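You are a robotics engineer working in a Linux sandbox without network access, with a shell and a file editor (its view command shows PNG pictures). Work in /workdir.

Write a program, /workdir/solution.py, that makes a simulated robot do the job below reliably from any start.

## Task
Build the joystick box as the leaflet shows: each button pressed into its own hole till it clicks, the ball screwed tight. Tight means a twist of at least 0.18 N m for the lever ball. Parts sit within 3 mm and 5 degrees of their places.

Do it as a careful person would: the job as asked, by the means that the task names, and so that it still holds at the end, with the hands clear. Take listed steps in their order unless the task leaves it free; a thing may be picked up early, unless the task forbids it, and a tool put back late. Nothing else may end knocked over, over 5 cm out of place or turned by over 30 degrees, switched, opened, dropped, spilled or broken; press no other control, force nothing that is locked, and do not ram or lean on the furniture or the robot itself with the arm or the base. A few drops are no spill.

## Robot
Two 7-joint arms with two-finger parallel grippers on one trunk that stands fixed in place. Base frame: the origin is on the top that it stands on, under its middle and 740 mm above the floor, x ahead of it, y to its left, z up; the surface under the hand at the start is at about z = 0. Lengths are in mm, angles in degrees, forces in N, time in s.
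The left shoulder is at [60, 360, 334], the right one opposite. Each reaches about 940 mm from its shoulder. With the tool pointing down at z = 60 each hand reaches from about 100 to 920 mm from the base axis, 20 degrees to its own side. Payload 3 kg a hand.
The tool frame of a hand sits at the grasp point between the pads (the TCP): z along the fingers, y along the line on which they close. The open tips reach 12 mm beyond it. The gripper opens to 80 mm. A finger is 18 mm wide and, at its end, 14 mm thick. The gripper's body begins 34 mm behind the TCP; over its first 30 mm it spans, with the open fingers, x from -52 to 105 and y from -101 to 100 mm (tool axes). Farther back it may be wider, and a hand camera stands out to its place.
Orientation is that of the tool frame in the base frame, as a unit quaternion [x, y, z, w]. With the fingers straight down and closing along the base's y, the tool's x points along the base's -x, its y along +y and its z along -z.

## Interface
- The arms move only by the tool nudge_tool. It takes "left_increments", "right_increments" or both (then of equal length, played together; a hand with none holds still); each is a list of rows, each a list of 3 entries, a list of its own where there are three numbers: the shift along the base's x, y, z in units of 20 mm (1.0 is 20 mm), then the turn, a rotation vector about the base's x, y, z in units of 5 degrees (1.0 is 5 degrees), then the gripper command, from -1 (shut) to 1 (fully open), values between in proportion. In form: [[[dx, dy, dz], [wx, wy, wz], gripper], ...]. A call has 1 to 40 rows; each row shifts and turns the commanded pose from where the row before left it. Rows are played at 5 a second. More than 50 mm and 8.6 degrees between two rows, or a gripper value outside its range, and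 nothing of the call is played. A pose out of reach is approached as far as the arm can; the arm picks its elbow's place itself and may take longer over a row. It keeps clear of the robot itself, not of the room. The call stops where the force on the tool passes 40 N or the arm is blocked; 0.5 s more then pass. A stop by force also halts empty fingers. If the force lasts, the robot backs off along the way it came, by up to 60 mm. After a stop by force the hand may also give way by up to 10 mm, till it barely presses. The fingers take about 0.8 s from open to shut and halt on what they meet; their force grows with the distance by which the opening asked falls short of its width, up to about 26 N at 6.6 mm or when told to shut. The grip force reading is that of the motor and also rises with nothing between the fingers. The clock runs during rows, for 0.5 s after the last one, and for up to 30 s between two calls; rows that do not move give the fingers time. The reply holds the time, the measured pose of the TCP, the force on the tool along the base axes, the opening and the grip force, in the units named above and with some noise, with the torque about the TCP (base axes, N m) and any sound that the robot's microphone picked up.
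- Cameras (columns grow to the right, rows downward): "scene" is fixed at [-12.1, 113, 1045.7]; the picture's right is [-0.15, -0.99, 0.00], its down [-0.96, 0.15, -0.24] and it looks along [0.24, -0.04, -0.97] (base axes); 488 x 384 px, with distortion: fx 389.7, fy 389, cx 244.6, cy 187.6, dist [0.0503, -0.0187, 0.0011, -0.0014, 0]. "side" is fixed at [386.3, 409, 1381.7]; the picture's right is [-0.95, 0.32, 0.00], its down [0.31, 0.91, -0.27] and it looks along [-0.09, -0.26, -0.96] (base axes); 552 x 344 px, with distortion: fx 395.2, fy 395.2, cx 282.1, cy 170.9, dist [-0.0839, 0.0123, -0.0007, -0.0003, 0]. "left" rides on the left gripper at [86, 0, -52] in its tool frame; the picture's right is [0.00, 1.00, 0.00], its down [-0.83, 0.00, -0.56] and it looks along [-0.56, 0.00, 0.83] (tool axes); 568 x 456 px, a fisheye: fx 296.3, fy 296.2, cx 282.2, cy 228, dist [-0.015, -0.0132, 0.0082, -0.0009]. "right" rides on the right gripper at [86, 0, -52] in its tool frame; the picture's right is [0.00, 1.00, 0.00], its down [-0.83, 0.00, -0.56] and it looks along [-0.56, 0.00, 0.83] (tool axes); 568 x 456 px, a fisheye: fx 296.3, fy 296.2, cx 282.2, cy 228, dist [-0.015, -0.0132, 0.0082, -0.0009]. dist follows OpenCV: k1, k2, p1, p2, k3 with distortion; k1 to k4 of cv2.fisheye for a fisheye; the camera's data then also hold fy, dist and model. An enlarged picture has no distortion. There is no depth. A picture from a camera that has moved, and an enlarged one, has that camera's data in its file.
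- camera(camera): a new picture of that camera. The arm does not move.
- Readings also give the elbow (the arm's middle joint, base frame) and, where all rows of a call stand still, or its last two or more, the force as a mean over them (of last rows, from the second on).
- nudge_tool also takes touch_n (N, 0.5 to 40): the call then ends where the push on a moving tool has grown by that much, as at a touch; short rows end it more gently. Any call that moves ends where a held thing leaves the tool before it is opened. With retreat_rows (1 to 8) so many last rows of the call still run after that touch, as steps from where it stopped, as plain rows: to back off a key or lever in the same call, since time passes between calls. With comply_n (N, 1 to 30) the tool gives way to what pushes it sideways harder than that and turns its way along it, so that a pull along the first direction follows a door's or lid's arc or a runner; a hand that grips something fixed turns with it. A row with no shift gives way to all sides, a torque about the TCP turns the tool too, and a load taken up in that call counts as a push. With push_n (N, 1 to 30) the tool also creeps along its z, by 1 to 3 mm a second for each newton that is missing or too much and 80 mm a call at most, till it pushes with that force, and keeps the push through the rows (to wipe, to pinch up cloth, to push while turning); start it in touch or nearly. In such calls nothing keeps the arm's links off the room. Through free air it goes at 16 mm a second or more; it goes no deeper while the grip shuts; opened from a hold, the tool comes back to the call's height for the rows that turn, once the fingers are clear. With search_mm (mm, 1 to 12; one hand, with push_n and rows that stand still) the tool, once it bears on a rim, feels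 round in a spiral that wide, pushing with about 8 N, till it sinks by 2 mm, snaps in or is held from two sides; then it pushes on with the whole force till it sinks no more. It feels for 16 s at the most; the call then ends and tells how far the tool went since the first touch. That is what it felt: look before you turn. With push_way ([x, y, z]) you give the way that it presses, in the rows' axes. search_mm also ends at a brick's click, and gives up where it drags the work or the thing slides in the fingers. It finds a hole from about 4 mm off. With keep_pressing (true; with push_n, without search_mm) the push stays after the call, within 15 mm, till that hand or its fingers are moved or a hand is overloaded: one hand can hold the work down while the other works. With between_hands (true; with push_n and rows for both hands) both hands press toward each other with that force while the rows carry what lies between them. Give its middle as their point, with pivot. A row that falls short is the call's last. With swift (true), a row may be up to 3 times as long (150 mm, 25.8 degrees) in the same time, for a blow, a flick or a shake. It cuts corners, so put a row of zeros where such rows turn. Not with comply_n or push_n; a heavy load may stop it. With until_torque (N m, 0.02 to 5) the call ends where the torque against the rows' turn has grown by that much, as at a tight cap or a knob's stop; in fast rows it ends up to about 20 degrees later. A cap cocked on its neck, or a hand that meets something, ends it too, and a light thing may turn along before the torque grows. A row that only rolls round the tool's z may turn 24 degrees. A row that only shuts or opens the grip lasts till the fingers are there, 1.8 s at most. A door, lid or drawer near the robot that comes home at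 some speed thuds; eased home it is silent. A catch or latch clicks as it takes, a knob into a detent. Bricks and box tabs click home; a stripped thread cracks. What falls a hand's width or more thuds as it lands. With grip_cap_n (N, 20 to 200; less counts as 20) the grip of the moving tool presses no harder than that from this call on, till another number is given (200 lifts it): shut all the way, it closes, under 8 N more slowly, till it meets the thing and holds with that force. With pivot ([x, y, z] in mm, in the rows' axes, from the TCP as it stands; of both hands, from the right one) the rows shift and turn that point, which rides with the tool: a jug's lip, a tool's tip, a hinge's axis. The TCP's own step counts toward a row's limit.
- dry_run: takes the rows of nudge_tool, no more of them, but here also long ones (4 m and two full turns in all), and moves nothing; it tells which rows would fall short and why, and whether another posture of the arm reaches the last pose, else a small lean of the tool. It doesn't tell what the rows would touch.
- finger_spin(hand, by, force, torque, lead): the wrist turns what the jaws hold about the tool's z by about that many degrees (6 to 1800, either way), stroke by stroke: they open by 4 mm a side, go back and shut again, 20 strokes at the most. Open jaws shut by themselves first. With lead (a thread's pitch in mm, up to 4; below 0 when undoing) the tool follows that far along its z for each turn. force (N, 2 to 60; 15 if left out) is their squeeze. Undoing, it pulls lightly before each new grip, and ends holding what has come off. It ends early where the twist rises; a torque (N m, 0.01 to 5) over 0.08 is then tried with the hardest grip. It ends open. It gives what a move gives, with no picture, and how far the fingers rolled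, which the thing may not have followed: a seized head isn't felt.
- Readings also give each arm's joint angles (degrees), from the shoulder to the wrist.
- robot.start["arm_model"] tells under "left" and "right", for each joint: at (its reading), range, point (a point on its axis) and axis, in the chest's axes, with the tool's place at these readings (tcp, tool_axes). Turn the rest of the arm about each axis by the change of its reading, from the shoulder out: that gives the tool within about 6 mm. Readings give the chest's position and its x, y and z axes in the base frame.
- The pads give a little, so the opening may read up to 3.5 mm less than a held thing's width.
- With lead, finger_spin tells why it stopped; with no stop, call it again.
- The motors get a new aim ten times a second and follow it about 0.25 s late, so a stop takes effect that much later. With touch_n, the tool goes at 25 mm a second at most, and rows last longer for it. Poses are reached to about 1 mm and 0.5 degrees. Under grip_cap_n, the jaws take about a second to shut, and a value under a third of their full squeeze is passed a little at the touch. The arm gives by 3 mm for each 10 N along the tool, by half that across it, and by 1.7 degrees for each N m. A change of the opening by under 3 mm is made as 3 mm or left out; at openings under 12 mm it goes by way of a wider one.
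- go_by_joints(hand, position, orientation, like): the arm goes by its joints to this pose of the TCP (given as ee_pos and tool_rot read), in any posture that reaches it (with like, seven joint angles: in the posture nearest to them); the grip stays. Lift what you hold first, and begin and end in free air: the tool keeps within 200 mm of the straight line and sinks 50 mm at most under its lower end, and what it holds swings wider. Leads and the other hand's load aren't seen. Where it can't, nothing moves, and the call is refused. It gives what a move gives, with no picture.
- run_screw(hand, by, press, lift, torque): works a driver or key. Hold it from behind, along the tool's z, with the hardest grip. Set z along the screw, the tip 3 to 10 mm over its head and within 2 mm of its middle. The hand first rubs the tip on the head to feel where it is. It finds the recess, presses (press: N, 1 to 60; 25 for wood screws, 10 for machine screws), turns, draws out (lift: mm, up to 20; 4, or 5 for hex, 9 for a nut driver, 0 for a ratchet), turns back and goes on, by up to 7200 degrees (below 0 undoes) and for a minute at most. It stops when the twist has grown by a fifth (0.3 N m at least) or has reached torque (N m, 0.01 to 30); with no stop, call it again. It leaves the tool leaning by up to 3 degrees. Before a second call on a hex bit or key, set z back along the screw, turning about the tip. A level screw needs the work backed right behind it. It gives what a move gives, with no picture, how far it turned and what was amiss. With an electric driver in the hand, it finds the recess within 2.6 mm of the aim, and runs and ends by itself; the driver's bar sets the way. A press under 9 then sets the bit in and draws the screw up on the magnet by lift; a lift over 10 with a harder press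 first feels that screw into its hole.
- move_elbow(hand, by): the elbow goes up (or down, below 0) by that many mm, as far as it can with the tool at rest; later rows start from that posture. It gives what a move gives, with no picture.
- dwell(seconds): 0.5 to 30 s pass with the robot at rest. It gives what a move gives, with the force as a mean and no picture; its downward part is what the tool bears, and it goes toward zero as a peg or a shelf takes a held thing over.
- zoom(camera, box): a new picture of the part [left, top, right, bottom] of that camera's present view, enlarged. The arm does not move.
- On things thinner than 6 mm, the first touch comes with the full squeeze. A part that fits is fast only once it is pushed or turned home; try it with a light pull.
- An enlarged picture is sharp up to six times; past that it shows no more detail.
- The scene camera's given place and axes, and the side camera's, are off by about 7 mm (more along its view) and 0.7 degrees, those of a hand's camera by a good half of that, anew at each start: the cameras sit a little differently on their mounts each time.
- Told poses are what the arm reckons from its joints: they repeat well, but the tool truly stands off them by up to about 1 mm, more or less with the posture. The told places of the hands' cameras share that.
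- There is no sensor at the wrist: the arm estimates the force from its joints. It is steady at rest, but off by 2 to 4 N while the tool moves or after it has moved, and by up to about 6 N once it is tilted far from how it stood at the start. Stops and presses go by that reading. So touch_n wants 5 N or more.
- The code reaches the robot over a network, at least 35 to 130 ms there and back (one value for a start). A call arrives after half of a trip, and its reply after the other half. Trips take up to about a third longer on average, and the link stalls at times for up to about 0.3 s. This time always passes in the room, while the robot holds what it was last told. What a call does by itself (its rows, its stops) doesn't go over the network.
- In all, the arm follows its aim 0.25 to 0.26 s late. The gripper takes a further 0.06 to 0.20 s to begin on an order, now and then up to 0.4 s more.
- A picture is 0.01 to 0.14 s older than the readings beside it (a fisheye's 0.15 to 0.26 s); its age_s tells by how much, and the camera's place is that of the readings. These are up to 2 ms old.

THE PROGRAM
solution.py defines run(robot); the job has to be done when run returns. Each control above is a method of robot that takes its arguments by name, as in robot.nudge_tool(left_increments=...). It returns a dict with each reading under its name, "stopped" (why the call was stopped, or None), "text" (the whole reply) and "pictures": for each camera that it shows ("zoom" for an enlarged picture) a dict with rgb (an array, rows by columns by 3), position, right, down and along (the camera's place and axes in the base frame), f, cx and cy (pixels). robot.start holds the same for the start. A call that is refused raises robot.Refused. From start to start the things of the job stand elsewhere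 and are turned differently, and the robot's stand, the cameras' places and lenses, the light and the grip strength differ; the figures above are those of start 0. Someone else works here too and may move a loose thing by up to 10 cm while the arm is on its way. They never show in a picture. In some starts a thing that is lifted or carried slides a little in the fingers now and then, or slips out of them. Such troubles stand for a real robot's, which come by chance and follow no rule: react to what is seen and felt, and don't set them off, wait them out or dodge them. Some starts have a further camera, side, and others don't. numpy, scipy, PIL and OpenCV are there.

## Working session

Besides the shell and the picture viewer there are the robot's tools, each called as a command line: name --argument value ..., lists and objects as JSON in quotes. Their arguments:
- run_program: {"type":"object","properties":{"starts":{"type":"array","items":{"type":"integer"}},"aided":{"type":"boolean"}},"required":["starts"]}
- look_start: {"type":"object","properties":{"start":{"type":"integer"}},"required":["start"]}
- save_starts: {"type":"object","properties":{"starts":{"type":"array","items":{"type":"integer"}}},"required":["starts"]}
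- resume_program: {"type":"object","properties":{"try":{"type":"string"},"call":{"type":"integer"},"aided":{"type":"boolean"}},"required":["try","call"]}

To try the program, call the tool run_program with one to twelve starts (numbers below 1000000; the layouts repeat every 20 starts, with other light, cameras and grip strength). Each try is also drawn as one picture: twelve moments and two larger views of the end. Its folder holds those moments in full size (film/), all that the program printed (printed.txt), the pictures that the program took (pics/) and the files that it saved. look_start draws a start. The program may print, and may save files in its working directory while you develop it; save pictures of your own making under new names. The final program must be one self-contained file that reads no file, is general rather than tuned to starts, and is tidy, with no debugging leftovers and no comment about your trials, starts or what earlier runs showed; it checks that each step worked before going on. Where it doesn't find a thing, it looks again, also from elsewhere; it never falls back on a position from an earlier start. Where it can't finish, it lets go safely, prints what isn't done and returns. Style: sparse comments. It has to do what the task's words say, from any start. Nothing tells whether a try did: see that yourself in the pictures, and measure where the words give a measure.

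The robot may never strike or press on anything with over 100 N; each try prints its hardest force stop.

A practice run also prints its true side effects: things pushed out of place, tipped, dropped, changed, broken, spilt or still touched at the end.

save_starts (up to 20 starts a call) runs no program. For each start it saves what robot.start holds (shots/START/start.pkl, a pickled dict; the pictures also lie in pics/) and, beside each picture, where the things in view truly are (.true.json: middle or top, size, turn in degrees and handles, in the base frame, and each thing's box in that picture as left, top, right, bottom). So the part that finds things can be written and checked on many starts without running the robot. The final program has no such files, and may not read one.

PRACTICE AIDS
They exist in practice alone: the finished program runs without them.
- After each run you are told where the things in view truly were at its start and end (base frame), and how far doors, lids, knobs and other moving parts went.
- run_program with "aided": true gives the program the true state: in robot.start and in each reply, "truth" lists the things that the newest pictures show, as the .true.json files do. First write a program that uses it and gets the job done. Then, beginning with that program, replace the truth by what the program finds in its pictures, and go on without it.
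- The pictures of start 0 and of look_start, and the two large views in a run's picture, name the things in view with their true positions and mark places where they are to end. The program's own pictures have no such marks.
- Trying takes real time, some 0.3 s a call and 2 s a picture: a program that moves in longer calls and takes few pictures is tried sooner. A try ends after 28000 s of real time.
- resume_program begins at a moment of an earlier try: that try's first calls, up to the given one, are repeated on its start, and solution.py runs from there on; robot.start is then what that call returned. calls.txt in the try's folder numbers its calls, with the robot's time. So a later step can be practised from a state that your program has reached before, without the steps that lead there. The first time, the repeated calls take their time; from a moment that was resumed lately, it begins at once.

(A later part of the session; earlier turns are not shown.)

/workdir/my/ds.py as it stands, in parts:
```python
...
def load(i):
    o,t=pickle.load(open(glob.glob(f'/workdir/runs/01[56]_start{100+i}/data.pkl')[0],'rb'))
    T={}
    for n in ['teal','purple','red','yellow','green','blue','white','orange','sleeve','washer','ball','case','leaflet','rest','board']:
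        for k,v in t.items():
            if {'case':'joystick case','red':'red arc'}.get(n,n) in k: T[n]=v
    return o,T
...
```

```bash
cd /workdir && cat src/e_arm.py src/f_plan.py
```

```text
def easy_yaw(hand, place):
    """The tool's heading at which the last joint stands in the middle of its range."""
    return heading(place - SHOULDERS[hand]) + (45 if hand == "right" else -45)


def lean_and_yaw(hand, pose):
    lean = swing(-UP, pose.axis)
    yaw, easy = heading(-(turn(-lean) @ pose.R)[:, 0]), easy_yaw(hand, pose.p)
    return lean, easy + wrap(yaw - easy)


def glide(hand, start, end, step=45.0):
    """Poses from start to end that ease in and out and turn the wrist the way that it can go."""
    (lean, yaw), (last_lean, last_yaw) = lean_and_yaw(hand, start), lean_and_yaw(hand, end)
    size = max(np.linalg.norm(end.p - start.p) / step, (np.linalg.norm(last_lean - lean) + abs(last_yaw - yaw)) / 8.4)
    ramp = min(3, int(size + 0.5))
    count = int(np.ceil(size)) + ramp or 1
    speed = np.minimum(np.minimum(np.arange(1, count + 1), np.arange(count, 0, -1)), ramp + 1)
    return [Pose(start.p + t * (end.p - start.p),
                 turn(lean + t * (last_lean - lean)) @ tool_axes(yaw + t * (last_yaw - yaw)))
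            for t in np.cumsum(speed) / speed.sum()]


class Arm:
    def __init__(self, robot, hand):
        self.robot, self.hand = robot, hand
        self.mount, self.opening = np.zeros(6), 80.0
        self.holds = self.held = None
        self.read(robot.start)
        self.aim = self.pose

    def read(self, reply):
        self.pose = Pose(np.array(reply[f"{self.hand}_ee_pos"], float),
                         Rotation.from_quat(reply[f"{self.hand}_tool_rot"]).as_matrix())
        self.width = reply[f"{self.hand}_grip_width"]
        self.force = np.array(reply[f"{self.hand}_force"], float)

    def rows(self, path):
        return {f"{self.hand}_increments": [
            [((end.p - start.p) / 20).tolist(), (turn_between(start.R, end.R) / 5).tolist(), self.opening / 40 - 1]
            for start, end in zip([self.aim, *path], path)]}

    def try_out(self, path):
        path = path[::-1][::len(path) // 40 + 1][::-1]
        return self.robot.dry_run(**self.rows(path))["text"]

    def follow(self, path, **options):
        for first in range(0, len(path), 40):
            part = path[first:first + 40]
            reply = self.robot.nudge_tool(**self.rows(part), **options)
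            self.read(reply)
            self.aim = part[-1]
            if reply["stopped"]:
                break
        if reply["stopped"] or not self.is_at(self.aim, 3, 2):
            self.aim = self.pose
        if self.holds and self.width < 5:
            name, self.holds = self.holds, None
            raise Trouble(f"the {name} part slipped out of the fingers")
        if reply["stopped"] and not options:
            raise Trouble(reply["stopped"])
        return reply

    def is_at(self, pose, distance, degrees):
        return (np.linalg.norm(pose.p - self.pose.p) < distance
                and np.linalg.norm(turn_between(self.pose.R, pose.R)) < degrees)

    def shift(self, by, step=20.0, **options):
        count = max(1, int(np.ceil(np.linalg.norm(by) / step)))
        path = [self.aim.shifted(by * (i + 1) / count) for i in range(count)]
        return self.follow(path + path[-1:], **options)

    def move(self, goal, step=20.0):
        path = glide(self.hand, self.aim, goal, step)
        self.follow(path + path[-1:])

    def settle(self, goal, within):
        """Takes out what the hand lacks of a nearby goal."""
        for _ in range(4):
            if np.linalg.norm((goal.p - self.pose.p) * [1, 1, 0.5]) < within:
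                break
            self.shift(goal.p - self.pose.p, 10)

    def press(self, depth):
        """Sinks the aim a little, so that the arm's give makes the force."""
        path = [self.aim.shifted(-UP * depth * share) for share in (0.25, 0.5, 0.75, 1, 1, 1)]
        reply = self.follow(path, touch_n=30)
        self.aim = self.aim if reply["stopped"] else path[-1]
        return reply

    def stay(self, rows, **options):
        return self.follow([self.aim] * rows, **options)

    def grip(self, opening):
        self.opening = float(np.clip(opening, 0, 80))
        self.stay(2)

    def let_go(self, opening):
        self.holds = None
        self.grip(opening)

    def view(self, reply, key):
        return View(reply["pictures"][key], self.pose.p, self.mount, self.width)

    def look(self):
        return self.view(self.robot.camera(camera=self.hand), self.hand)

    def zoom(self, point, radius):
        """An enlarged picture of what lies within radius of a point."""
        wide = self.robot.start["pictures"][self.hand]
        lens = View(wide, self.pose.p, self.mount, self.width)
        lens.tool = self.pose
        lens.set_mount(self.mount)
        size = np.array(wide["rgb"].shape[1::-1])
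        half = int(np.clip(radius * lens.scale(point), 47, 0.4 * size.min()))
        middle = np.clip(lens.project(point), half + 1, size - half - 1).astype(int)
        box = [int(edge) for edge in (*(middle - half), *(middle + half))]
        return self.view(self.robot.zoom(camera=self.hand, box=box), "zoom")


UPPER_ARM, FOREARM = 326.6, 392.8
STANDOFF, HOVER = 65.0, 22.0
# Per kind of part: the width where it is gripped, that place along its axis, how far behind it the TCP
# may stay, and the leans of the tool against its axis with which it can be fitted.
GRIPS = {name: (2 * SHAPES[name].radius, [8], [5], (-20, 35)) for name in HOLES}
GRIPS["sleeve"] = (14.0, [11, 0], [0, 7, 13], (-20, 80))
GRIPS["washer"] = (38.0, [0], [7.5, 11.5], (-10, 20))
GRIPS["ball"] = (35.0, [SHAPES["ball"].middle[2]], [0], (-3, 3))
# How far above its seat a part first meets the case or the shaft, and how far above it it is let go.
ENTRIES = {**dict.fromkeys(HOLES, (20, 13)), "sleeve": (41, 1), "washer": (41, 5), "ball": (9, 0)}


def box_points(low, high, spacing):
    """Points on the edges of a box and on the face that looks along z."""
    axes = [np.linspace(a, b, int(np.ceil((b - a) / spacing)) + 1) for a, b in zip(low, high)]
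    points = np.stack(np.meshgrid(*axes), -1).reshape(-1, 3)
    faces = (np.isclose(points, low) | np.isclose(points, high)).sum(1)
    return points[(faces > 1) | np.isclose(points[:, 2], high[2])]


@lru_cache
def hand_points(opening):
    """Points on the hand, and the margin that each wants."""
    boxes = [(box, 7, 0) for box in hand_boxes(opening)[:2]] + [(box, 12, 1) for box in hand_boxes(opening)[2:6]]
    boxes += [(box, 15, 3) for box in hand_boxes(opening)[6:] + CAMERA_BOXES]
    parts = [(box_points(*box, spacing), margin) for box, spacing, margin in boxes]
    return (np.vstack([points for points, _ in parts]),
            np.concatenate([np.full(len(points), margin) for points, margin in parts]))


def wrist_place(hand, places, tails):
    inward = (SHOULDERS[hand] - places) * [1, 1, 0]
    return places + 207 * tails + 88 * unit(inward - tails * (inward * tails).sum(-1, keepdims=True))


def arm_balls(hand, places, tails):
    """Balls that wrap the wrist, the forearm and the raised elbow."""
    wrist = wrist_place(hand, places, tails)
    reach = wrist - SHOULDERS[hand]
    length = np.linalg.norm(reach, axis=-1, keepdims=True)
    along = np.clip((UPPER_ARM ** 2 - FOREARM ** 2 + length ** 2) / (2 * length), -UPPER_ARM, UPPER_ARM)
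    raised = unit(UP - reach * reach[:, 2:] / length ** 2)
    elbow = SHOULDERS[hand] + along * reach / length + np.sqrt(UPPER_ARM ** 2 - along ** 2) * raised
    centres = [places + behind * tails for behind in (135, 175, 215, 260)] + [wrist, (wrist + elbow) / 2, elbow]
    return np.stack(centres, 1), np.array([50, 55, 68, 68, 75, 75, 90])


def room(scene, hand, poses, opening, without=None, load=None):
    """The clearance of arm, hand and load at each pose. The floor is known well, so its gap counts fourfold."""
    places, axes = np.array([pose.p for pose in poses]), np.array([pose.R for pose in poses])
    points, margins = hand_points(round(opening))
    if load is not None:
        points, margins = np.vstack([points, load]), np.r_[margins, np.zeros(len(load))]
    centres, radii = arm_balls(hand, places, -axes[:, :, 2])
    points = np.concatenate([places[:, None] + points @ axes.transpose(0, 2, 1), centres], 1)
    margins = np.r_[margins, radii]
    return np.minimum(scene.gap(points, without) - margins, 4 * (scene.floor_gap(points) - margins)).min(1)


def strain(hand, pose):
    """How awkward a pose is for an arm."""
    lean, yaw = lean_and_yaw(hand, pose)
    twist = abs(yaw - easy_yaw(hand, pose.p))
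    reach = np.linalg.norm(wrist_place(hand, pose.p, -pose.axis) - SHOULDERS[hand])
    if twist > 155 or not 195 < reach < 712:
        return np.inf
    return (1.5 * (twist / 100) ** 2 + np.linalg.norm(lean) / 30
            + max(0, 290 - reach) / 25 + max(0, reach - 560) / 60)


def ways_out(scene, hand, pose):
    """A pose itself, and poses ever farther out in the open from it."""
    def in_the_open(height):
        place = np.r_[np.clip(pose.p[0], 260, scene.leaflet.p[0] - 60), pose.p[1], 0]
        shoulder = SHOULDERS[hand] * [1, 1, 0]
        place = shoulder + unit(place - shoulder) * max(320, np.linalg.norm(place - shoulder))
        return place + UP * max(height, pose.p[2])

    far = in_the_open(260)
    return [pose, Pose(np.r_[pose.p[:2], max(150, pose.p[2])], pose.R), Pose(in_the_open(160), pose.R),
            Pose(far, pose.R), Pose(far, turn(swing(pose.axis, -UP)) @ pose.R)]


def find_route(scene, arm, stops):
    """A clear path that the arm can follow to the first of the stops, if it can go on to the others too."""
    hand, ends = arm.hand, [arm.aim, stops[0]]
    load = arm.held.out(SHAPES[arm.holds].skin[::3]) if arm.holds else None
    opening = arm.width if arm.holds else arm.opening
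    spare = room(scene, hand, ends, opening, load=load) - 2
    outs, ins = (ways_out(scene, hand, end) for end in ends)
    onward = [pose for a, b in zip(stops, stops[1:]) for pose in glide(hand, a, b)]
    corners = outs + ins

    @lru_cache
    def is_clear(a, b):
        poses = glide(hand, corners[a], corners[b], 20)
        places = np.array([pose.p for pose in poses])
        needed = [gap + 0.1 * np.linalg.norm(places - end.p, axis=1) for gap, end in zip(spare, ends)]
        return np.all(room(scene, hand, poses, opening, load=load) >= np.minimum(np.min(needed, axis=0), 18))

    tried = -1
    for i, j in sorted(product(range(5), repeat=2), key=sum):
        legs = [(a, b) for a, b in ((0, i), (i, 5 + j), (5 + j, 5))
                if np.linalg.norm(corners[a].p - corners[b].p) > 1 or a < 5 <= b]
        if min(i, j) > tried and all(is_clear(*leg) for leg in legs):
            path = [pose for a, b in legs for pose in glide(hand, corners[a], corners[b], 30 if arm.holds else 45)]
            verdict = arm.try_out(path + onward)
            if "fall short" not in verdict:
                return path
            if "no clear posture" in verdict:
                break
            tried = max(1, min(i, j))
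    return None


def grasps(name, part):
    """The ways to grip a part across its axis: their cost, the tool's pose and its lean against that axis."""
    _, places, backs, (least, most) = GRIPS[name]
    for end in (1, -1) if name == "sleeve" else (1,):
        axis = end * part.axis
        across = unit(np.cross(UP, axis + [1e-4, 0, 0]))
        frame = np.c_[np.cross(across, axis), across, axis]
        for yaw, lean in product(range(0, 360, 15), range(-130, 131, 5)):
            if lean % 10 and angle(axis, UP) < 10:
                continue
            axes = frame @ tool_axes(yaw, lean)
            if axes[2, 2] > -0.55 or abs(axes[2, 1]) > 0.36:
                continue
            cost = abs(lean) / 12 + 6 * abs(axes[2, 1])
            if not least <= lean <= most:
                cost = 8 + 6 * abs(axes[2, 1]) + min(0.4 * max(0, -25 - lean, lean - 50), 10)
            for (i, place), (j, back) in product(enumerate(places), enumerate(backs)):
                yield cost + i + j, Pose(part.p + axis * place - axes[:, 2] * back, axes), lean


def rank_grasps(scene, name, active):
    """Grasps with room for the hand, best first, as hand and tool pose."""
    options = list(grasps(name, scene.loose[name]))
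    ranked = []
    for hand in SHOULDERS:
        costs = np.array([cost + strain(hand, tool) + 0.7 * (hand != active) for cost, tool, _ in options])
        best = [i for i in np.argsort(costs)[:400] if np.isfinite(costs[i])]
        if best:
            gaps = room(scene, hand, [options[i][1] for i in best], GRIPS[name][0] + 12, name)
            ranked += [(costs[i] + 0.8 * max(0, 10 - gap), hand, options[i][1])
                       for i, gap in zip(best, gaps) if gap > 1.5]
    return [(hand, tool) for _, hand, tool in sorted(ranked, key=lambda option: option[0])]


def backed(tool, by):
    return tool.shifted(-by * tool.axis)


def holding_at(held, place, yaw, tilt=0.0):
    """The tool's pose that has a held part's middle at a place, its axis upright or tilted about the jaws."""
    axes = tool_axes(0)
    axes = turn(UP * yaw) @ turn([0, tilt, 0]) @ turn(swing(axes @ held.axis, UP)) @ axes
    return Pose(place - axes @ held.p, axes)


def lean_in_hand(held):
    """The pitch that the tool needs to have a held part upright."""
    return np.degrees(np.arctan2(held.axis[0], -held.axis[2]))


def free_places(scene, near):
    """Flat places with room all round, nearest first."""
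    grid = np.array([[x, y, 0.0] for x in range(220, 500, 30) for y in range(-380, 460, 30)])
    grid[:, 2] = scene.floor(grid)
    gaps = scene.gap(grid + UP * 15)
    reach = np.min([np.linalg.norm((grid - shoulder)[:, :2], axis=1) for shoulder in SHOULDERS.values()], axis=0)
    cost = np.linalg.norm(grid - near, axis=1) + 6 * np.maximum(0, 110 - gaps) + 4 * np.maximum(0, 320 - reach)
    return [grid[i] for i in np.argsort(cost) if gaps[i] > 45 and scene.is_flat(grid[i], 40)]
```

```bash
cd /workdir && cat src/g_job.py my/log.py my/build.py my/sub.py
```

```text
# Viewpoints over the table: place, yaw and pitch of the left and of the right hand.
STATIONS = [((400, 270, 370, 0, 32), (400, -190, 370, 0, 32)),
            ((400, 270, 370, 0, 4), (400, -190, 370, 0, 4)),
            ((420, 380, 380, 50, 20), (420, -300, 380, -50, 20)),
            ((320, 200, 380, -60, 30), (320, -140, 380, 60, 30)),
            ((500, 220, 400, -20, 35), (500, -160, 400, 20, 35))]
PARKING = {"left": Pose(np.array([480.0, 340, 480]), TOOL_DOWN), "right": Pose(np.array([480.0, -340, 480]), TOOL_DOWN)}
SEARCH_ORDER = sorted(STEPS, key=lambda name: (name not in ("ball", "washer"), name == "white"))
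PROOF = {**dict.fromkeys(STEPS, 0.45), "white": 0.52, "sleeve": 0.5, "washer": 0.6, "ball": 0.6}


class Job:
    def __init__(self, robot):
        self.robot, self.scene = robot, Scene()
        self.arms = {hand: Arm(robot, hand) for hand in SHOULDERS}
        self.arm, self.white = self.arms["right"], {}

    # Getting about

    def travel(self, arm, goal):
        if self.scene.leaflet is None:
            return arm.move(goal, 45)
        path = find_route(self.scene, arm, [goal])
        if path is None:
            raise Trouble(f"the {arm.hand} arm has no clear way")
        arm.follow(path + path[-1:])

    def park(self, arm):
        if not arm.is_at(PARKING[arm.hand], 10, 5):
            self.travel(arm, PARKING[arm.hand])

    def use(self, hand):
        self.arm = self.arms[hand]
        self.park(self.arms["left" if hand == "right" else "right"])

    def go_to_first(self, options):
        """Takes the first option of hand and stops that can be reached, as far as its first stop."""
        for hand, stops in islice(options, 60):
            self.use(hand)
            path = find_route(self.scene, self.arm, stops)
            if path:
                self.arm.follow(path + path[-1:])
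                return stops
        return None

    # Finding things

    def tour(self):
        for station in STATIONS:
            goals = {hand: Pose(np.array(at[:3], float), tool_axes(*at[3:])) for hand, at in zip(SHOULDERS, station)}
            for arm in sorted(self.arms.values(), key=lambda arm: arm is not self.arm):
                with suppress(Trouble):
                    self.travel(arm, goals[arm.hand])
            for arm in self.arms.values():
                yield arm, arm.look()

    def set_up(self):
        scene, seen, cases = self.scene, [], []
        for arm in self.arms.values():
            arm.move(Pose(np.r_[arm.pose.p[:2], 400], arm.pose.R), 45)
        for arm, view in self.tour():
            seen.append((arm, view))
            cases.append(find_case(view))
            scene.case, support = max(cases, key=lambda fit: fit[1])
            if len(seen) >= 4 and support > 0.6 and self.map_furniture([view for _, view in seen]):
                break
        else:
            raise Trouble("the case, its board and the leaflet were not all found")
        for hand in self.arms:
            self.calibrate(hand)
        for arm, view in seen:
            view.set_mount(arm.mount)
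        self.map_furniture([view for _, view in seen])

    def map_furniture(self, views):
        board, on_board = find_board(views, self.scene)
        leaflet, on_leaflet = find_leaflet(views[2:], self.scene.case)
        if min(on_board, on_leaflet) > 0.3:
            self.scene.board, self.scene.leaflet = board, leaflet
        return self.scene.leaflet is not None

    def calibrate(self, hand):
        self.use(hand)
        arm, views = self.arm, []
        side, middle = (1 if hand == "left" else -1), self.scene.case.out([-10, 0, 0])
        for yaw, pitch in ((55, 5), (0, 32), (-85, 5), (-40, 15), (20, 0)):
            eye = Pose(np.zeros(3), tool_axes(side * yaw, pitch)) @ Pose(CAMERA_PLACE, CAMERA_AXES)
            with suppress(Trouble):
                self.travel(arm, Pose(middle - eye.out(unit(np.array([0, -0.15, 1])) * 215), tool_axes(side * yaw, pitch)))
                arm.stay(2)
                views.append(arm.zoom(middle, 115))
            if len(views) >= 3:
                mount, case, supports = fit_mount(views)
                if np.sort(supports)[-3] > 0.7:
                    arm.mount, self.scene.case = mount, case
                    return
        raise Trouble(f"the {hand} camera could not be calibrated on the case")

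    def survey(self, wanted):
        """Finds anew where the loose parts lie."""
        scene, found, rest = self.scene, {}, None
        for count, (arm, view) in enumerate(self.tour()):
            ground = GroundMap(view, scene)
            self.white.setdefault(arm.hand, ground.white)
            rest = rest or ground.find_rest()
            scene.rest = rest or scene.rest
            missing = [name for name in SEARCH_ORDER if name not in (*found, *scene.fitted)]
            for name in missing:
                for spot in ground.spots(name, 0.68 if count < 4 else 0.5):
                    if name not in found and all(np.linalg.norm(spot - part.p) > 24 for part in found.values()):
                        part = self.identify(arm, arm.zoom(spot, 45), name, spot)
                        found.update({name: part} if part else {})
            if set(missing) <= set(found) or (count >= 5 and wanted in found):
                break
        scene.loose = found
        if wanted not in found:
            raise Trouble(f"the {wanted} part was not found")

    def identify(self, arm, view, name, near):
        reach = 17 if name == "white" else 9
        part, support = examine(view, self.scene, name, near, self.white[arm.hand], reach)
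        if support < PROOF[name]:
            return None
        rival = LOOKALIKES.get(name)
        if rival and rival not in self.scene.fitted and examine(view, self.scene, rival, near, self.white[arm.hand], reach)[1] > support:
            return None
        return part

    def refit_case(self, view):
        scene, arm = self.scene, self.arm
        filled = [name for name in scene.fitted if name in HOLES]
        bodies = {name: Pose(scene.seat(name), np.eye(3)) for name in filled}
        bodies.update({arm.holds: view.tool @ arm.held} if arm.holds else {})
        screens = [(pose, -SHAPES[name].half_size, SHAPES[name].half_size) for name, pose in bodies.items()]
        start = Pose(np.r_[scene.case.p[:2], CASE_TOP], scene.case.R)
        case, support = fit_level([view], case_edges(filled), start, (6, 4, 2, 1.2, 1), screens, leeway=1)
        if support < 0.45:
            raise Trouble("the case is not where it was")
        scene.case = case

    def measure_held(self, view):
        arm, before = self.arm, self.arm.held

        def doubts(pose):
            held = view.tool.inverse() @ pose
            return np.r_[(held.p - before.p) / [4, 0.7, 1.5], (held.axis - before.axis) / [0.03, 0.01, 0.03]]

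        pose, support = fit_part(view, arm.holds, view.tool @ before, (3, 2, 1.5, 1, 0.7), doubts)
        arm.held = view.tool.inverse() @ pose
        return support

    def height_over_seat(self, name):
        """How far above its seat a part is seen on the case, or None if it is not there."""
        seat = self.scene.seat(name)
        view = self.arm.zoom(seat + UP * 8, 40)

        def doubts(pose):
            return np.r_[(pose.p - seat)[:2] / 0.7, pose.axis[:2] / 0.03]

        starts = [Pose(seat + UP * rise, np.eye(3)) for rise in range(0, ENTRIES[name][0], 4)]
        fits = [fit_part(view, name, start, (2.5, 1.5, 1, 0.7), doubts, self.scene.screens()) for start in starts]
        pose, support = max(fits, key=lambda fit: fit[1])
        return pose.p[2] - seat[2] if support > 0.4 and np.linalg.norm((pose.p - seat)[:2]) < 3 else None

    # Handling parts

    def approach(self, name):
        """Brings an open hand before a part and looks at it closely. Gives the pose for the grasp."""
        scene, opening = self.scene, GRIPS[name][0] + 12
        for _ in range(3):
            for arm in self.arms.values():
                arm.opening = opening
            ranked = rank_grasps(scene, name, self.arm.hand)
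            options = ((hand, [backed(tool, STANDOFF), tool]) for hand, tool in ranked
                       if room(scene, hand, [backed(tool, by) for by in (12, 25, 45, STANDOFF)], opening, name).min() > 1.5)
            stops = self.go_to_first(options)
            if stops is None:
                raise Trouble(f"the {name} part cannot be reached")
            arm, expected = self.arm, scene.loose.pop(name)
            view = arm.zoom(expected.p, 42)
            part, support = examine(view, scene, name, expected.p, self.white[arm.hand], like=expected)
            if support < PROOF[name] + 0.08:
                part = self.identify(arm, view, name, expected.p)
            if part is None:
                raise Trouble(f"the {name} part is no longer where it was seen")
            scene.loose[name] = part
            twist = swing(expected.axis, part.axis)
            tool = Pose(part.p, turn(twist)) @ stops[-1].shifted(-expected.p)
            if np.linalg.norm(twist) < 10 and room(scene, arm.hand, [tool], opening, name)[0] > 1:
                return tool
        raise Trouble(f"the {name} part does not lie still")

    def pick(self, name):
        tool = self.approach(name)
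        arm, part = self.arm, self.scene.loose.pop(name)
        arm.move(backed(tool, 25))
        touched = arm.shift(tool.p - arm.aim.p, 5, touch_n=10)["stopped"]
        if not touched:
            arm.settle(tool, 1.0)
            arm.grip(0)
        if touched or abs(arm.width + 1 - GRIPS[name][0]) > 2.5:
            arm.grip(GRIPS[name][0] + 12)
            arm.move(backed(tool, STANDOFF))
            raise Trouble(f"the {name} part was not gripped")
        held = arm.pose.inverse() @ part
        arm.holds, arm.held = name, Pose(held.p * [1, 0, 1], turn(swing(held.axis, held.axis * [1, 0, 1])) @ held.R)
        if name == "sleeve" and arm.held.axis[2] > 0:
            arm.held = Pose(arm.held.p, arm.held.R @ turn([180, 0, 0]))
        arm.move(backed(arm.aim, STANDOFF), 15)

    def set_down(self):
        """Stands the held part on a free place, or lays it there if the hand cannot lean that far."""
        arm, scene = self.arm, self.scene
        name, lean = arm.holds, lean_in_hand(arm.held)
        opening = GRIPS[name][0] + 12
        lying = {"sleeve": [90], "washer": [], "ball": []}.get(name, [83])

        def options():
            for tilt in [0, 7, 14, 20][:4 if name in HOLES else 2] + lying:
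                for place in free_places(scene, arm.pose.p)[:3]:
                    tools = [holding_at(arm.held, place, yaw, -np.sign(lean) * tilt) for yaw in range(0, 360, 20)]
                    rise = place[2] - (tools[0] @ arm.held).out(SHAPES[name].skin)[:, 2].min()
                    tools = [tool.shifted(UP * rise) for tool in tools]
                    costs = [strain(arm.hand, tool) + np.linalg.norm(turn_between(arm.aim.R, tool.R)) / 90
                             + (max(0, 15 - gap) if gap > 5 else np.inf)
                             for tool, gap in zip(tools, room(scene, arm.hand, tools, opening))]
                    for i in np.argsort(costs)[:3]:
                        if np.isfinite(costs[i]):
                            yield arm.hand, [tools[i].shifted(UP * 50), tools[i]]

        stops = self.go_to_first(options())
        if stops is None:
            raise Trouble(f"there is no place to put the {name} part down")
        arm.move(stops[-1].shifted(UP * 8))
        arm.shift(-UP * 8.5, 3, touch_n=6)
        part = arm.pose @ arm.held
        arm.let_go(opening)
        arm.move(backed(arm.aim, STANDOFF))
        scene.loose[name] = scene.resting(name, part.p, -UP, UP if part.axis[2] > 0.8 else part.axis)

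    def bring_over_seat(self, name):
        """Gives the height over the seat at which the part can be let go, or None if the grasp does not suit."""
        arm, scene = self.arm, self.scene
        (least, most), (entry, release) = GRIPS[name][3], ENTRIES[name]
        if not least - 4 <= lean_in_hand(arm.held) <= most + 4:
            return None
        ranked = []
        for rise in (release, 12, 22) if name == "sleeve" else (release,):
            tools = [holding_at(arm.held, scene.seat(name) + UP * rise, yaw) for yaw in range(0, 360, 15)]
            for tool, gap in zip(tools, room(scene, arm.hand, tools, GRIPS[name][0] + 8)):
                cost = (strain(arm.hand, tool) + np.linalg.norm(turn_between(arm.aim.R, tool.R)) / 150
                        + rise / 5 + 0.5 * max(0, 8 - gap))
                ranked += [(cost, [tool.shifted(UP * (entry + HOVER - rise)), tool])] * bool(gap > 0.5 and cost < np.inf)
        stops = self.go_to_first((arm.hand, stops) for _, stops in sorted(ranked, key=lambda option: option[0]))
        return stops and (stops[-1] @ arm.held).p[2] - scene.seat(name)[2]

    def lower_in(self, name, release):
        """Lowers the held part into its hole or over the shaft, feeling for the way if it catches."""
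        arm, scene, entry = self.arm, self.scene, ENTRIES[name][0]
        inside = {"sleeve": 25, "washer": 28, "ball": 6.5}.get(name, 16.5)
        for _ in range(3):
            view = arm.zoom(arm.pose.out([0, 0, 70]), 200)
            self.measure_held(view)
            self.refit_case(view)
            seat, part = scene.seat(name), arm.aim @ arm.held
            axes = turn(swing(part.axis, UP)) @ arm.aim.R
            above = Pose(seat + UP * (entry + 3) - axes @ arm.held.p, axes)
            arm.move(above, 10)
            arm.settle(above, 0.4)

            def height():
                return (arm.pose @ arm.held).p[2] - seat[2]

            arm.shift(-UP * (entry + 3 - release), 2 if name in (*HOLES, "ball") else 3, touch_n=12 if name in HOLES else 7)
            if height() > inside:
                arm.stay(3, push_n=6, search_mm=4, push_way=[0, 0, -1])
            if height() <= inside:
                return
            arm.move(above.shifted(UP * (HOVER - 3)))
        raise Trouble(f"the {name} part does not go in")

    def leave_seat(self, name):
        self.arm.let_go(GRIPS[name][0] + 8)
        self.arm.shift(UP * 55)

    def press_home(self, name):
        arm, scene = self.arm, self.scene
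        arm.grip(0)
        top = scene.seat(name) + UP * (15 + 12)
        yaws = sorted(range(0, 360, 15), key=lambda yaw: np.linalg.norm(turn_between(arm.aim.R, tool_axes(yaw))))
        tools = [Pose(top, tool_axes(yaw)) for yaw in yaws]
        options = ((arm.hand, [tool.shifted(UP * 25), tool]) for tool, gap in zip(tools, room(scene, arm.hand, tools, 0))
                   if gap > 3 and strain(arm.hand, tool) < np.inf)
        if self.go_to_first(options) is None:
            raise Trouble(f"the {name} button cannot be pressed")
        arm.move(Pose(top + UP * 6, arm.aim.R))
        arm.settle(Pose(top + UP * 6, arm.aim.R), 1.0)
        reply = arm.shift(-UP * 9, 1.2, touch_n=6)
        clicked = bool(reply.get("heard"))
        for depth in (4, 2, 2, 1.5, 1.5, 1.5, 1.5):
            if clicked or arm.force[2] > 31:
                break
            clicked = bool(arm.press(depth).get("heard"))
        arm.shift(UP * 50)
        if not clicked:
            raise Trouble(f"the {name} button did not click")

    def screw_tight(self):
        arm = self.arm
        arm.holds = None
        for _ in range(4):
            reply = self.robot.finger_spin(hand=arm.hand, by=1800, force=15, torque=0.25, lead=1.0)
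            arm.read(reply)
            arm.aim, arm.opening = arm.pose, arm.width
            if "twist" in (reply["stopped"] or ""):
                return
        raise Trouble("the ball does not get tight")

    def fit(self, name):
        if name not in self.scene.loose:
            self.survey(name)
        self.pick(name)
        release = self.bring_over_seat(name)
        if release is None:
            return self.set_down()
        self.lower_in(name, release)
        if name == "ball":
            self.screw_tight()
        self.leave_seat(name)
        height = self.height_over_seat(name)
        if height is None:
            raise Trouble(f"the {name} part is not in its place")
        if name in HOLES:
            self.press_home(name)
        self.scene.fitted.append(name)

    def work(self):
        self.set_up()
        for name in STEPS:
            for _ in range(7):
                try:
                    self.fit(name)
                except Trouble as trouble:
                    print(trouble)
                    if self.arm.holds:
                        self.set_down()
                if name in self.scene.fitted:
                    break
            else:
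                raise Trouble(f"gave up on the {name} part")


def run(robot):
    job = Job(robot)
    try:
        job.work()
    except (Trouble, robot.Refused) as trouble:
        print(trouble)
        print("not done:", ", ".join(name for name in STEPS if name not in job.scene.fitted))
    for arm in sorted(job.arms.values(), key=lambda arm: arm is not job.arm):
        with suppress(Trouble, robot.Refused):
            job.park(arm)


# ---------------- development only ----------------
import pickle, time, traceback
np.set_printoptions(precision=1, suppress=True, linewidth=200)
class Rec:
    def __init__(s, robot):
        s._r = robot; s.start = robot.start; s.Refused = robot.Refused; s.last = robot.start; s.n = 0; s.truth = {}; s.pics = []
        s._t(robot.start)
    def _t(s, r):
        for t in r.get('truth') or []: s.truth[t['name']] = t
    def __getattr__(s, k):
        f = getattr(s._r, k)
        def g(**kw):
            r = f(**kw); s.n += 1; s._t(r)
            if 'left_ee_pos' in r: s.last = r
            o = {a: b for a, b in kw.items() if 'increments' not in a}
            if k == 'dry_run' and 'short' in r['text']: L('    dry', r['text'].replace(' would fall short','').replace(' (1 is at the shoulder)','')[:4]+' '+r['text'].split('(',1)[1][:170])
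            if k in ('nudge_tool', 'finger_spin') and (o or r['stopped'] or r.get('heard')):
                h = kw.get('hand') or [a for a in kw if 'incr' in a][0].split('_')[0]
                L('    ', k, o, r[h + '_ee_pos'], 'F', r[h + '_force'], 'w', r[h + '_grip_width'], r.get('heard'), (r['stopped'] or '')[:100].replace('the force on the tool changed by as much as was asked', 'TOUCH')[:80], [v for a, v in r.items() if 'went since' in a or 'rolled' in a])
            return r
        return g
    def T(s, n):
        n = {'case': 'joystick case', 'red': 'red arc'}.get(n, n)
        for k, t in s.truth.items():
            if n in k: return t
def L(*a): print(f"[{RB.n} {RB.last['clock']:.0f}]", *a)
def TR(n):
    t = RB.T(n); return (np.array(t['centre']), t['tilt']) if t else (np.full(3, np.nan), None)
def wrapf(owner, name, after):
    f = owner[name] if isinstance(owner, dict) else getattr(owner, name)
    def g(*a, **k):
        r = f(*a, **k); after(r, *a, **k); return r
    owner.__setitem__(name, g) if isinstance(owner, dict) else setattr(owner, name, g)
G = globals(); DUMP = []
def keep(kind, view, **k):
    v = dict(view.__dict__); v.pop('light'); v['rgb'] = cv2.imencode('.png', v['rgb'])[1]
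    v['tool'] = (view.tool.p, view.tool.R); v['eye'] = (view.eye.p, view.eye.R); v['screens'] = [(a, b) for _, a, b in view.screens]
    sc = JB.scene; P = lambda p: p and (p.p, p.R)
    DUMP.append(dict(kind=kind, n=RB.n, view=v, case=P(sc.case), board=P(sc.board), leaflet=P(sc.leaflet), fitted=list(sc.fitted), white=JB.white, hand=JB.arm.hand,
                     truth={n: TR(n) for n in STEPS + ['case']}, **{a: P(b) if isinstance(b, Pose) else b for a, b in k.items()}))
def _ex(r, view, scene, name, near, white, reach=9, like=None):
    L('  examine', name, 'like' if like else '', r[0].p, f'tilt {angle(r[0].axis, UP):.0f} sup {r[1]:.2f} err', r[0].p - TR(name)[0], TR(name)[1])
    if like: keep('close', view, name=name, like=like, pose=r[0])
wrapf(G, 'examine', _ex)
FITS = []
wrapf(G, 'fit_part', lambda r, view, *a, **k: FITS.append((r, view)))
wrapf(G, 'fit_level', lambda r, *a, **k: FITS.append((r, None)))
wrapf(G, 'fit_mount', lambda r, v: L('mount', r[0], r[1].p - TR('case')[0], np.round(np.array(r[2]) * 100)))
wrapf(Job, 'map_furniture', lambda r, j, v: L('furniture', [round(f[0][1], 2) for f in FITS[-2:]], j.scene.board and j.scene.board.p, j.scene.leaflet and j.scene.leaflet.p))
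wrapf(Job, 'refit_case', lambda r, j, v: L('  case', j.scene.case.p, f'{heading(j.scene.case.R[:, 0]):.1f} sup {FITS[-1][0][1]:.2f} err', (j.scene.case.p - TR('case')[0])[:2]))
_mh = Job.measure_held
def mh(j, v):
    b = j.arm.held; r = _mh(j, v); a = j.arm; p = v.tool @ a.held
    L('  held', b.p, '->', a.held.p, f'lean {lean_in_hand(b):.1f} -> {lean_in_hand(a.held):.1f} sup {r:.2f} err', p.p - TR(a.holds)[0], f'tilt {angle(p.axis, UP):.1f}', TR(a.holds)[1])
    keep('held', v, name=a.holds, before=b, pose=a.held); return r
Job.measure_held = mh
def _hs(r, j, n):
    L('  over seat', r, f'{max(f[0][1] for f in FITS[-3:]):.2f} true', TR(n)[0] - j.scene.seat(n), TR(n)[1]); keep('seat', FITS[-1][1], name=n)
wrapf(Job, 'height_over_seat', _hs)
wrapf(Job, 'pick', lambda r, j, n: L('PICKED', n, j.arm.hand, f'w {j.arm.width} lean {lean_in_hand(j.arm.held):.0f} yaw {lean_and_yaw(j.arm.hand, j.arm.aim)[1]:.0f}'))
wrapf(Job, 'set_down', lambda r, j: L('SET DOWN', j.arm.pose.p))
wrapf(Arm, 'settle', lambda r, a, goal, w: L('    settled', a.pose.p - goal.p, 'aim', a.aim.p - goal.p, 'rot', turn_between(goal.R, a.pose.R)))
def _fo(r, a, path, **k):
    c, _ = arm_balls(a.hand, a.pose.p[None], -a.pose.axis[None]); e = np.array(RB.last[a.hand + '_elbow']) - c[0, -1]
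    el = np.array(RB.last[a.hand + '_elbow'])
    if JB.scene.board is not None and (636 - abs(el[1] - JB.scene.board.p[1]) < 105 or el[2] < 450): L('    ELBOW', a.hand, el, 'wall', round(636 - abs(el[1] - JB.scene.board.p[1])), 'off', e)
    if not k and not a.is_at(path[-1], 3, 2): L('    short', a.hand, a.pose.p - path[-1].p, turn_between(path[-1].R, a.pose.R))
wrapf(Arm, 'follow', _fo)
_ji = Job.__init__
def ji(j, r):
    global JB; JB = j; _ji(j, r)
Job.__init__ = ji
_run = run
def run(robot):
    global RB; RB = Rec(robot)
    try: _run(RB)
    except Exception: print(traceback.format_exc())
    L('END', JB.scene.fitted); pickle.dump(DUMP, open('dump.pkl', 'wb'))
import sys,glob
s=''.join(open(f).read() for f in sorted(glob.glob('/workdir/src/*.py')))
open('/workdir/my/core.py','w').write(s)
for t in sys.argv[1:]: s+=open('/workdir/my/%s.py'%t).read()
open('/workdir/solution.py','w').write(s)
compile(s,'solution.py','exec')
def sub(f,a,b):
    f='/workdir/'+f; s=open(f).read(); assert s.count(a)==1,(f,a,s.count(a)); open(f,'w').write(s.replace(a,b))
def between(f,a,b,new):
    f='/workdir/'+f; s=open(f).read(); i=s.index(a); j=s.index(b,i) if b else len(s); open(f,'w').write(s[:i]+new+s[j:])
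```

```bash
cd /workdir && ls runs | tail -30; ls runs/018_start0; head -30 runs/018_start0/calls.txt; grep -n "ELBOW\|blocked\|short" runs/018_start{0,5,14}/printed.txt | cut -c1-220 | head -50; python3 -c "
import pickle,pprint
s=pickle.load(open('shots/0/start.pkl','rb'))
pprint.pprint(s['arm_model'],width=200)
print([k for k in s])
"
```

```text
011_start0
012_start0
014_start20
015_start100
015_start101
015_start102
015_start103
015_start104
015_start105
015_start106
015_start107
015_start108
015_start109
016_start110
016_start111
016_start112
016_start113
016_start114
016_start115
016_start116
016_start117
016_start118
016_start119
017_start3
018_start0
018_start12
018_start14
018_start5
018_start7
018_start9
calls.txt
dump.pkl
film
film.png
pics
printed.txt
solution.py
1 1.8 s nudge_tool
2 3.6 s nudge_tool
3 6.2 s nudge_tool
4 8.3 s nudge_tool
5 8.4 s camera
6 9.1 s camera
7 11.9 s nudge_tool
8 14.1 s nudge_tool
9 14.2 s camera
10 15.0 s camera
11 16.1 s dry_run
12 18.4 s nudge_tool
13 18.5 s dry_run
14 21.5 s nudge_tool
15 22.5 s nudge_tool
16 22.6 s zoom
17 22.7 s dry_run
18 26.2 s nudge_tool
19 27.2 s nudge_tool
20 27.3 s zoom
21 27.4 s dry_run
22 31.6 s nudge_tool
23 32.6 s nudge_tool
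24 32.6 s zoom
25 35.1 s dry_run
26 38.7 s nudge_tool
27 38.8 s dry_run
28 42.8 s nudge_tool
29 43.7 s nudge_tool
30 43.8 s zoom
runs/018_start0/printed.txt:25:[70 102]     short right [-2.6  1.4  0.6] [1.7 0.  0.1]
runs/018_start0/printed.txt:115:[241 347]      nudge_tool {} [399.9, -64.1, 272.7] F [-0.3, -0.6, 0.2] w 45.6 None stopped in row 11 (right hand): the arm was blocked (forearm on something outsid []
runs/018_start0/printed.txt:116:stopped in row 11 (right hand): the arm was blocked (forearm on something outside); the commanded pose is now the measured one
runs/018_start0/printed.txt:117:[243 348]      nudge_tool {} [402.5, -73.9, 280.4] F [0.2, -0.9, 0.0] w 45.6 None stopped in row 3 (right hand): the arm was blocked (forearm on something outside []
runs/018_start0/printed.txt:118:stopped in row 3 (right hand): the arm was blocked (forearm on something outside); the commanded pose is now the measured one
runs/018_start0/printed.txt:119:[245 350]      nudge_tool {} [401.2, -73.6, 280.7] F [0.0, -0.5, 0.0] w 45.6 None stopped in row 2 (right hand): the arm was blocked (forearm on something outside []
runs/018_start0/printed.txt:120:stopped in row 2 (right hand): the arm was blocked (forearm on something outside); the commanded pose is now the measured one
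runs/018_start0/printed.txt:121:[247 351]      nudge_tool {} [400.9, -73.6, 281.4] F [0.0, -0.1, -0.1] w 45.6 None stopped in row 2 (right hand): the arm was blocked (forearm on something outside []
runs/018_start0/printed.txt:122:stopped in row 2 (right hand): the arm was blocked (forearm on something outside); the commanded pose is now the measured one
runs/018_start0/printed.txt:123:[249 352]      nudge_tool {} [400.5, -73.9, 281.7] F [0.1, -0.6, -0.4] w 45.6 None stopped in row 2 (right hand): the arm was blocked (forearm on something outside []
runs/018_start0/printed.txt:124:stopped in row 2 (right hand): the arm was blocked (forearm on something outside); the commanded pose is now the measured one
runs/018_start0/printed.txt:125:[251 354]      nudge_tool {} [400.4, -74.6, 282.3] F [-0.3, -0.7, -1.1] w 45.6 None stopped in row 2 (right hand): the arm was blocked (forearm on something outside []
runs/018_start0/printed.txt:126:stopped in row 2 (right hand): the arm was blocked (forearm on something outside); the commanded pose is now the measured one
runs/018_start0/printed.txt:127:[253 355]      nudge_tool {} [400.0, -74.8, 282.8] F [0.0, -0.7, -1.1] w 45.6 None stopped in row 2 (right hand): the arm was blocked (forearm on something outside []
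runs/018_start0/printed.txt:128:stopped in row 2 (right hand): the arm was blocked (forearm on something outside); the commanded pose is now the measured one
runs/018_start0/printed.txt:131:[255 356]      nudge_tool {} [398.8, -74.7, 283.1] F [0.5, -1.1, -0.9] w 45.6 None stopped in row 2 (right hand): the arm was blocked (forearm on something outside []
runs/018_start5/printed.txt:57:[129 187]     ELBOW left [205.9  70.1 368. ] wall 621 off [31.7 12.9 -9.7]
runs/018_start5/printed.txt:58:[130 189]     ELBOW left [201.8  66.2 338.8] wall 617 off [26.8 11.6 -8.7]
runs/018_start5/printed.txt:60:[131 190]     ELBOW left [200.  65. 331.] wall 616 off [24.6 10.5 -8. ]
runs/018_start5/printed.txt:61:[132 191]     ELBOW left [200.  65. 331.] wall 616 off [24.6 10.5 -7.9]
runs/018_start5/printed.txt:62:[133 194]     ELBOW left [206.9  71.8 378. ] wall 623 off [32.2 13.1 -8.4]
runs/018_start5/printed.txt:66:[140 206]     ELBOW right [ 213.9 -460.   604. ] wall 91 off [ -11.  -113.   -11.6]
runs/018_start5/printed.txt:68:[141 208]     ELBOW right [ 213.9 -460.   604. ] wall 91 off [ -10.9 -113.1  -11.6]
runs/018_start5/printed.txt:70:[145 214]     ELBOW right [ 193.9 -449.   617.9] wall 102 off [ -10.6 -103.    -8.7]
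runs/018_start5/printed.txt:72:[146 215]     ELBOW right [ 201.9 -457.1  611.9] wall 94 off [ -12.3 -112.2   -9.6]
runs/018_start5/printed.txt:73:[147 217]     ELBOW right [ 201.9 -457.1  611.9] wall 94 off [ -12.3 -111.9   -9.7]
runs/018_start5/printed.txt:76:[152 222]     ELBOW right [ 198.1 -449.   615.9] wall 102 off [  -7.1 -106.5  -10.1]
runs/018_start5/printed.txt:77:[153 224]      nudge_tool {'touch_n': 10} [308.5, -381.2, 27.2] F [2.2, -0.6, -0.1] w 45.9 None stopped in row 6 (right hand): the arm was blocked (forearm on something outside []
runs/018_start5/printed.txt:78:[153 224]     ELBOW right [ 208.  -459.9  607.1] wall 91 off [ -10.6 -119.   -11.8]
runs/018_start5/printed.txt:79:[154 225]     ELBOW right [ 208.  -459.9  607.1] wall 91 off [ -10.6 -119.   -11.8]
runs/018_start5/printed.txt:99:[180 260]     ELBOW right [ 199.  -457.1  612.8] wall 94 off [  -7.2 -114.4  -12.7]
runs/018_start5/printed.txt:100:[181 261]      nudge_tool {'touch_n': 10} [315.2, -379.6, 36.7] F [1.6, -2.1, 0.5] w 45.9 None stopped in row 3 (right hand): the arm was blocked (forearm on something outside []
runs/018_start5/printed.txt:101:[181 261]     ELBOW right [ 202.1 -460.   610.9] wall 91 off [  -8.8 -118.1  -12.2]
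runs/018_start5/printed.txt:102:[182 262]     ELBOW right [ 202.1 -460.   610.9] wall 91 off [  -8.8 -118.1  -12.2]
runs/018_start5/printed.txt:122:[208 299]      nudge_tool {} [319.3, -377.0, 43.7] F [1.3, -0.5, -1.6] w 45.9 None stopped in row 6 (right hand): the arm was blocked (forearm on something outside []
runs/018_start5/printed.txt:123:stopped in row 6 (right hand): the arm was blocked (forearm on something outside); the commanded pose is now the measured one
runs/018_start5/printed.txt:142:[233 331]     ELBOW right [ 197.8 -458.   613.9] wall 93 off [  -7.2 -116.3  -12.2]
runs/018_start5/printed.txt:143:[234 332]      nudge_tool {'touch_n': 10} [315.0, -378.5, 38.1] F [1.7, -0.8, -2.5] w 45.9 None stopped in row 3 (right hand): the arm was blocked (forearm on something outside []
runs/018_start5/printed.txt:144:[234 332]     ELBOW right [ 200.  -459.9  611.2] wall 91 off [  -9.1 -119.   -12.8]
runs/018_start5/printed.txt:145:[235 333]     ELBOW right [ 200.  -459.9  611.2] wall 91 off [  -9.3 -119.1  -12.6]
runs/018_start5/printed.txt:165:[261 364]      nudge_tool {} [319.6, -376.6, 44.9] F [1.1, -0.5, -0.6] w 45.9 None stopped in row 5 (right hand): the arm was blocked (forearm on something outside []
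runs/018_start5/printed.txt:166:stopped in row 5 (right hand): the arm was blocked (forearm on something outside); the commanded pose is now the measured one
runs/018_start14/printed.txt:5:[40 62]     ELBOW right [ 135.2 -472.   630.8] wall 79 off [  56.3 -118.2  -29.2]
runs/018_start14/printed.txt:25:[62 85]     dry righ row 20: the arm would meet the robot's body; short by 10.0 mm and 3.0 degrees; no clear posture reaches the last pose from here; it does with the tool turned by [-22.0
runs/018_start14/printed.txt:26:[63 85]     dry righ row 18: the arm would meet the robot's body; short by 19.0 mm and 5.0 degrees; no clear posture reaches the last pose from here; it does with the tool turned by [-22.0
runs/018_start14/printed.txt:27:[64 85]     dry righ row 15: the arm would meet the robot's body; short by 11.0 mm and 3.0 degrees; no clear posture reaches the last pose from here; it does with the tool turned by [-22.0
runs/018_start14/printed.txt:29:[65 85]     dry righ row 20: the arm would meet the robot's body; short by 10.0 mm and 3.0 degrees; no clear posture reaches the last pose from here; it does with the tool turned by [-22.0
runs/018_start14/printed.txt:30:[66 85]     dry righ row 18: the arm would meet the robot's body; short by 19.0 mm and 5.0 degrees; no clear posture reaches the last pose from here; it does with the tool turned by [-22.0
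runs/018_start14/printed.txt:31:[67 85]     dry righ row 15: the arm would meet the robot's body; short by 11.0 mm and 3.0 degrees; no clear posture reaches the last pose from here; it does with the tool turned by [-22.0
runs/018_start14/printed.txt:33:[68 85]     dry righ row 20: the arm would meet the robot's body; short by 10.0 mm and 3.0 degrees; no clear posture reaches the last pose from here; it does with the tool turned by [-22.0
{'left': {'at': [6.14, -18.03, 3.41, 144.84, 1.32, 53.14, 8.64],
          'axis': [[0.0, 0.0, -1.0], [0.107, 0.9943, 0.0], [0.3078, -0.0331, -0.9509], [0.163, 0.9865, 0.0184], [-0.7914, 0.1196, 0.5995], [0.1494, 0.9888, -0.0001], [-0.0006, 0.0002, 1.0]],
          'point': [[60.0, 360.0, 0.0], [60.0, 360.0, 0.0], [-37.3, 370.5, 300.5], [40.1, 357.2, 326.0], [392.6, 302.0, 161.8], [392.6, 302.0, 161.8], [479.6, 288.9, 54.9]],
          'range': [[-164.0, 164.0], [-99.0, 99.0], [-164.0, 164.0], [6.0, 174.0], [-164.0, 164.0], [-33.0, 179.0], [-209.0, 119.0]],
          'slides': [False, False, False, False, False, False, False],
          'tcp': [479.7, 288.8, -45.1],
          'tool_axes': [[-1.0, -0.0009, -0.0006], [-0.0009, 1.0, -0.0002], [0.0006, -0.0002, -1.0]]},
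 'right': {'at': [22.92, 14.0, 5.68, 104.72, -1.53, 61.36, 29.17],
           'axis': [[0.0, 0.0, 1.0], [-0.3895, 0.921, 0.0], [0.2228, 0.0942, 0.9703], [-0.476, 0.8791, 0.0239], [0.7662, 0.4279, -0.4794], [-0.4874, 0.8732, 0.0006], [-0.0005, 0.0004, -1.0]],
           'point': [[60.0, -360.0, 0.0], [60.0, -360.0, 0.0], [130.4, -330.2, 306.6], [200.6, -291.7, 286.8], [530.4, -110.0, 175.1], [530.4, -110.0, 175.1], [607.2, -67.1, 68.0]],
           'range': [[-164.0, 164.0], [-99.0, 99.0], [-164.0, 164.0], [6.0, 174.0], [-164.0, 164.0], [-33.0, 179.0], [-209.0, 119.0]],
           'slides': [False, False, False, False, False, False, False],
           'tcp': [607.2, -67.1, -32.0],
           'tool_axes': [[-1.0, 0.0, 0.0005], [0.0, 1.0, 0.0004], [-0.0005, 0.0004, -1.0]]}}
['stopped', 'text', 'clock', 'left_ee_pos', 'left_tool_rot', 'left_force', 'left_torque', 'left_grip_width', 'left_grasp_force', 'left_joint angles', 'left_elbow', 'right_ee_pos', 'right_tool_rot', 'right_force', 'right_torque', 'right_grip_width', 'right_grasp_force', 'right_joint angles', 'right_elbow', 'chest position', 'chest axes', 'pictures', 'arm_model']
```

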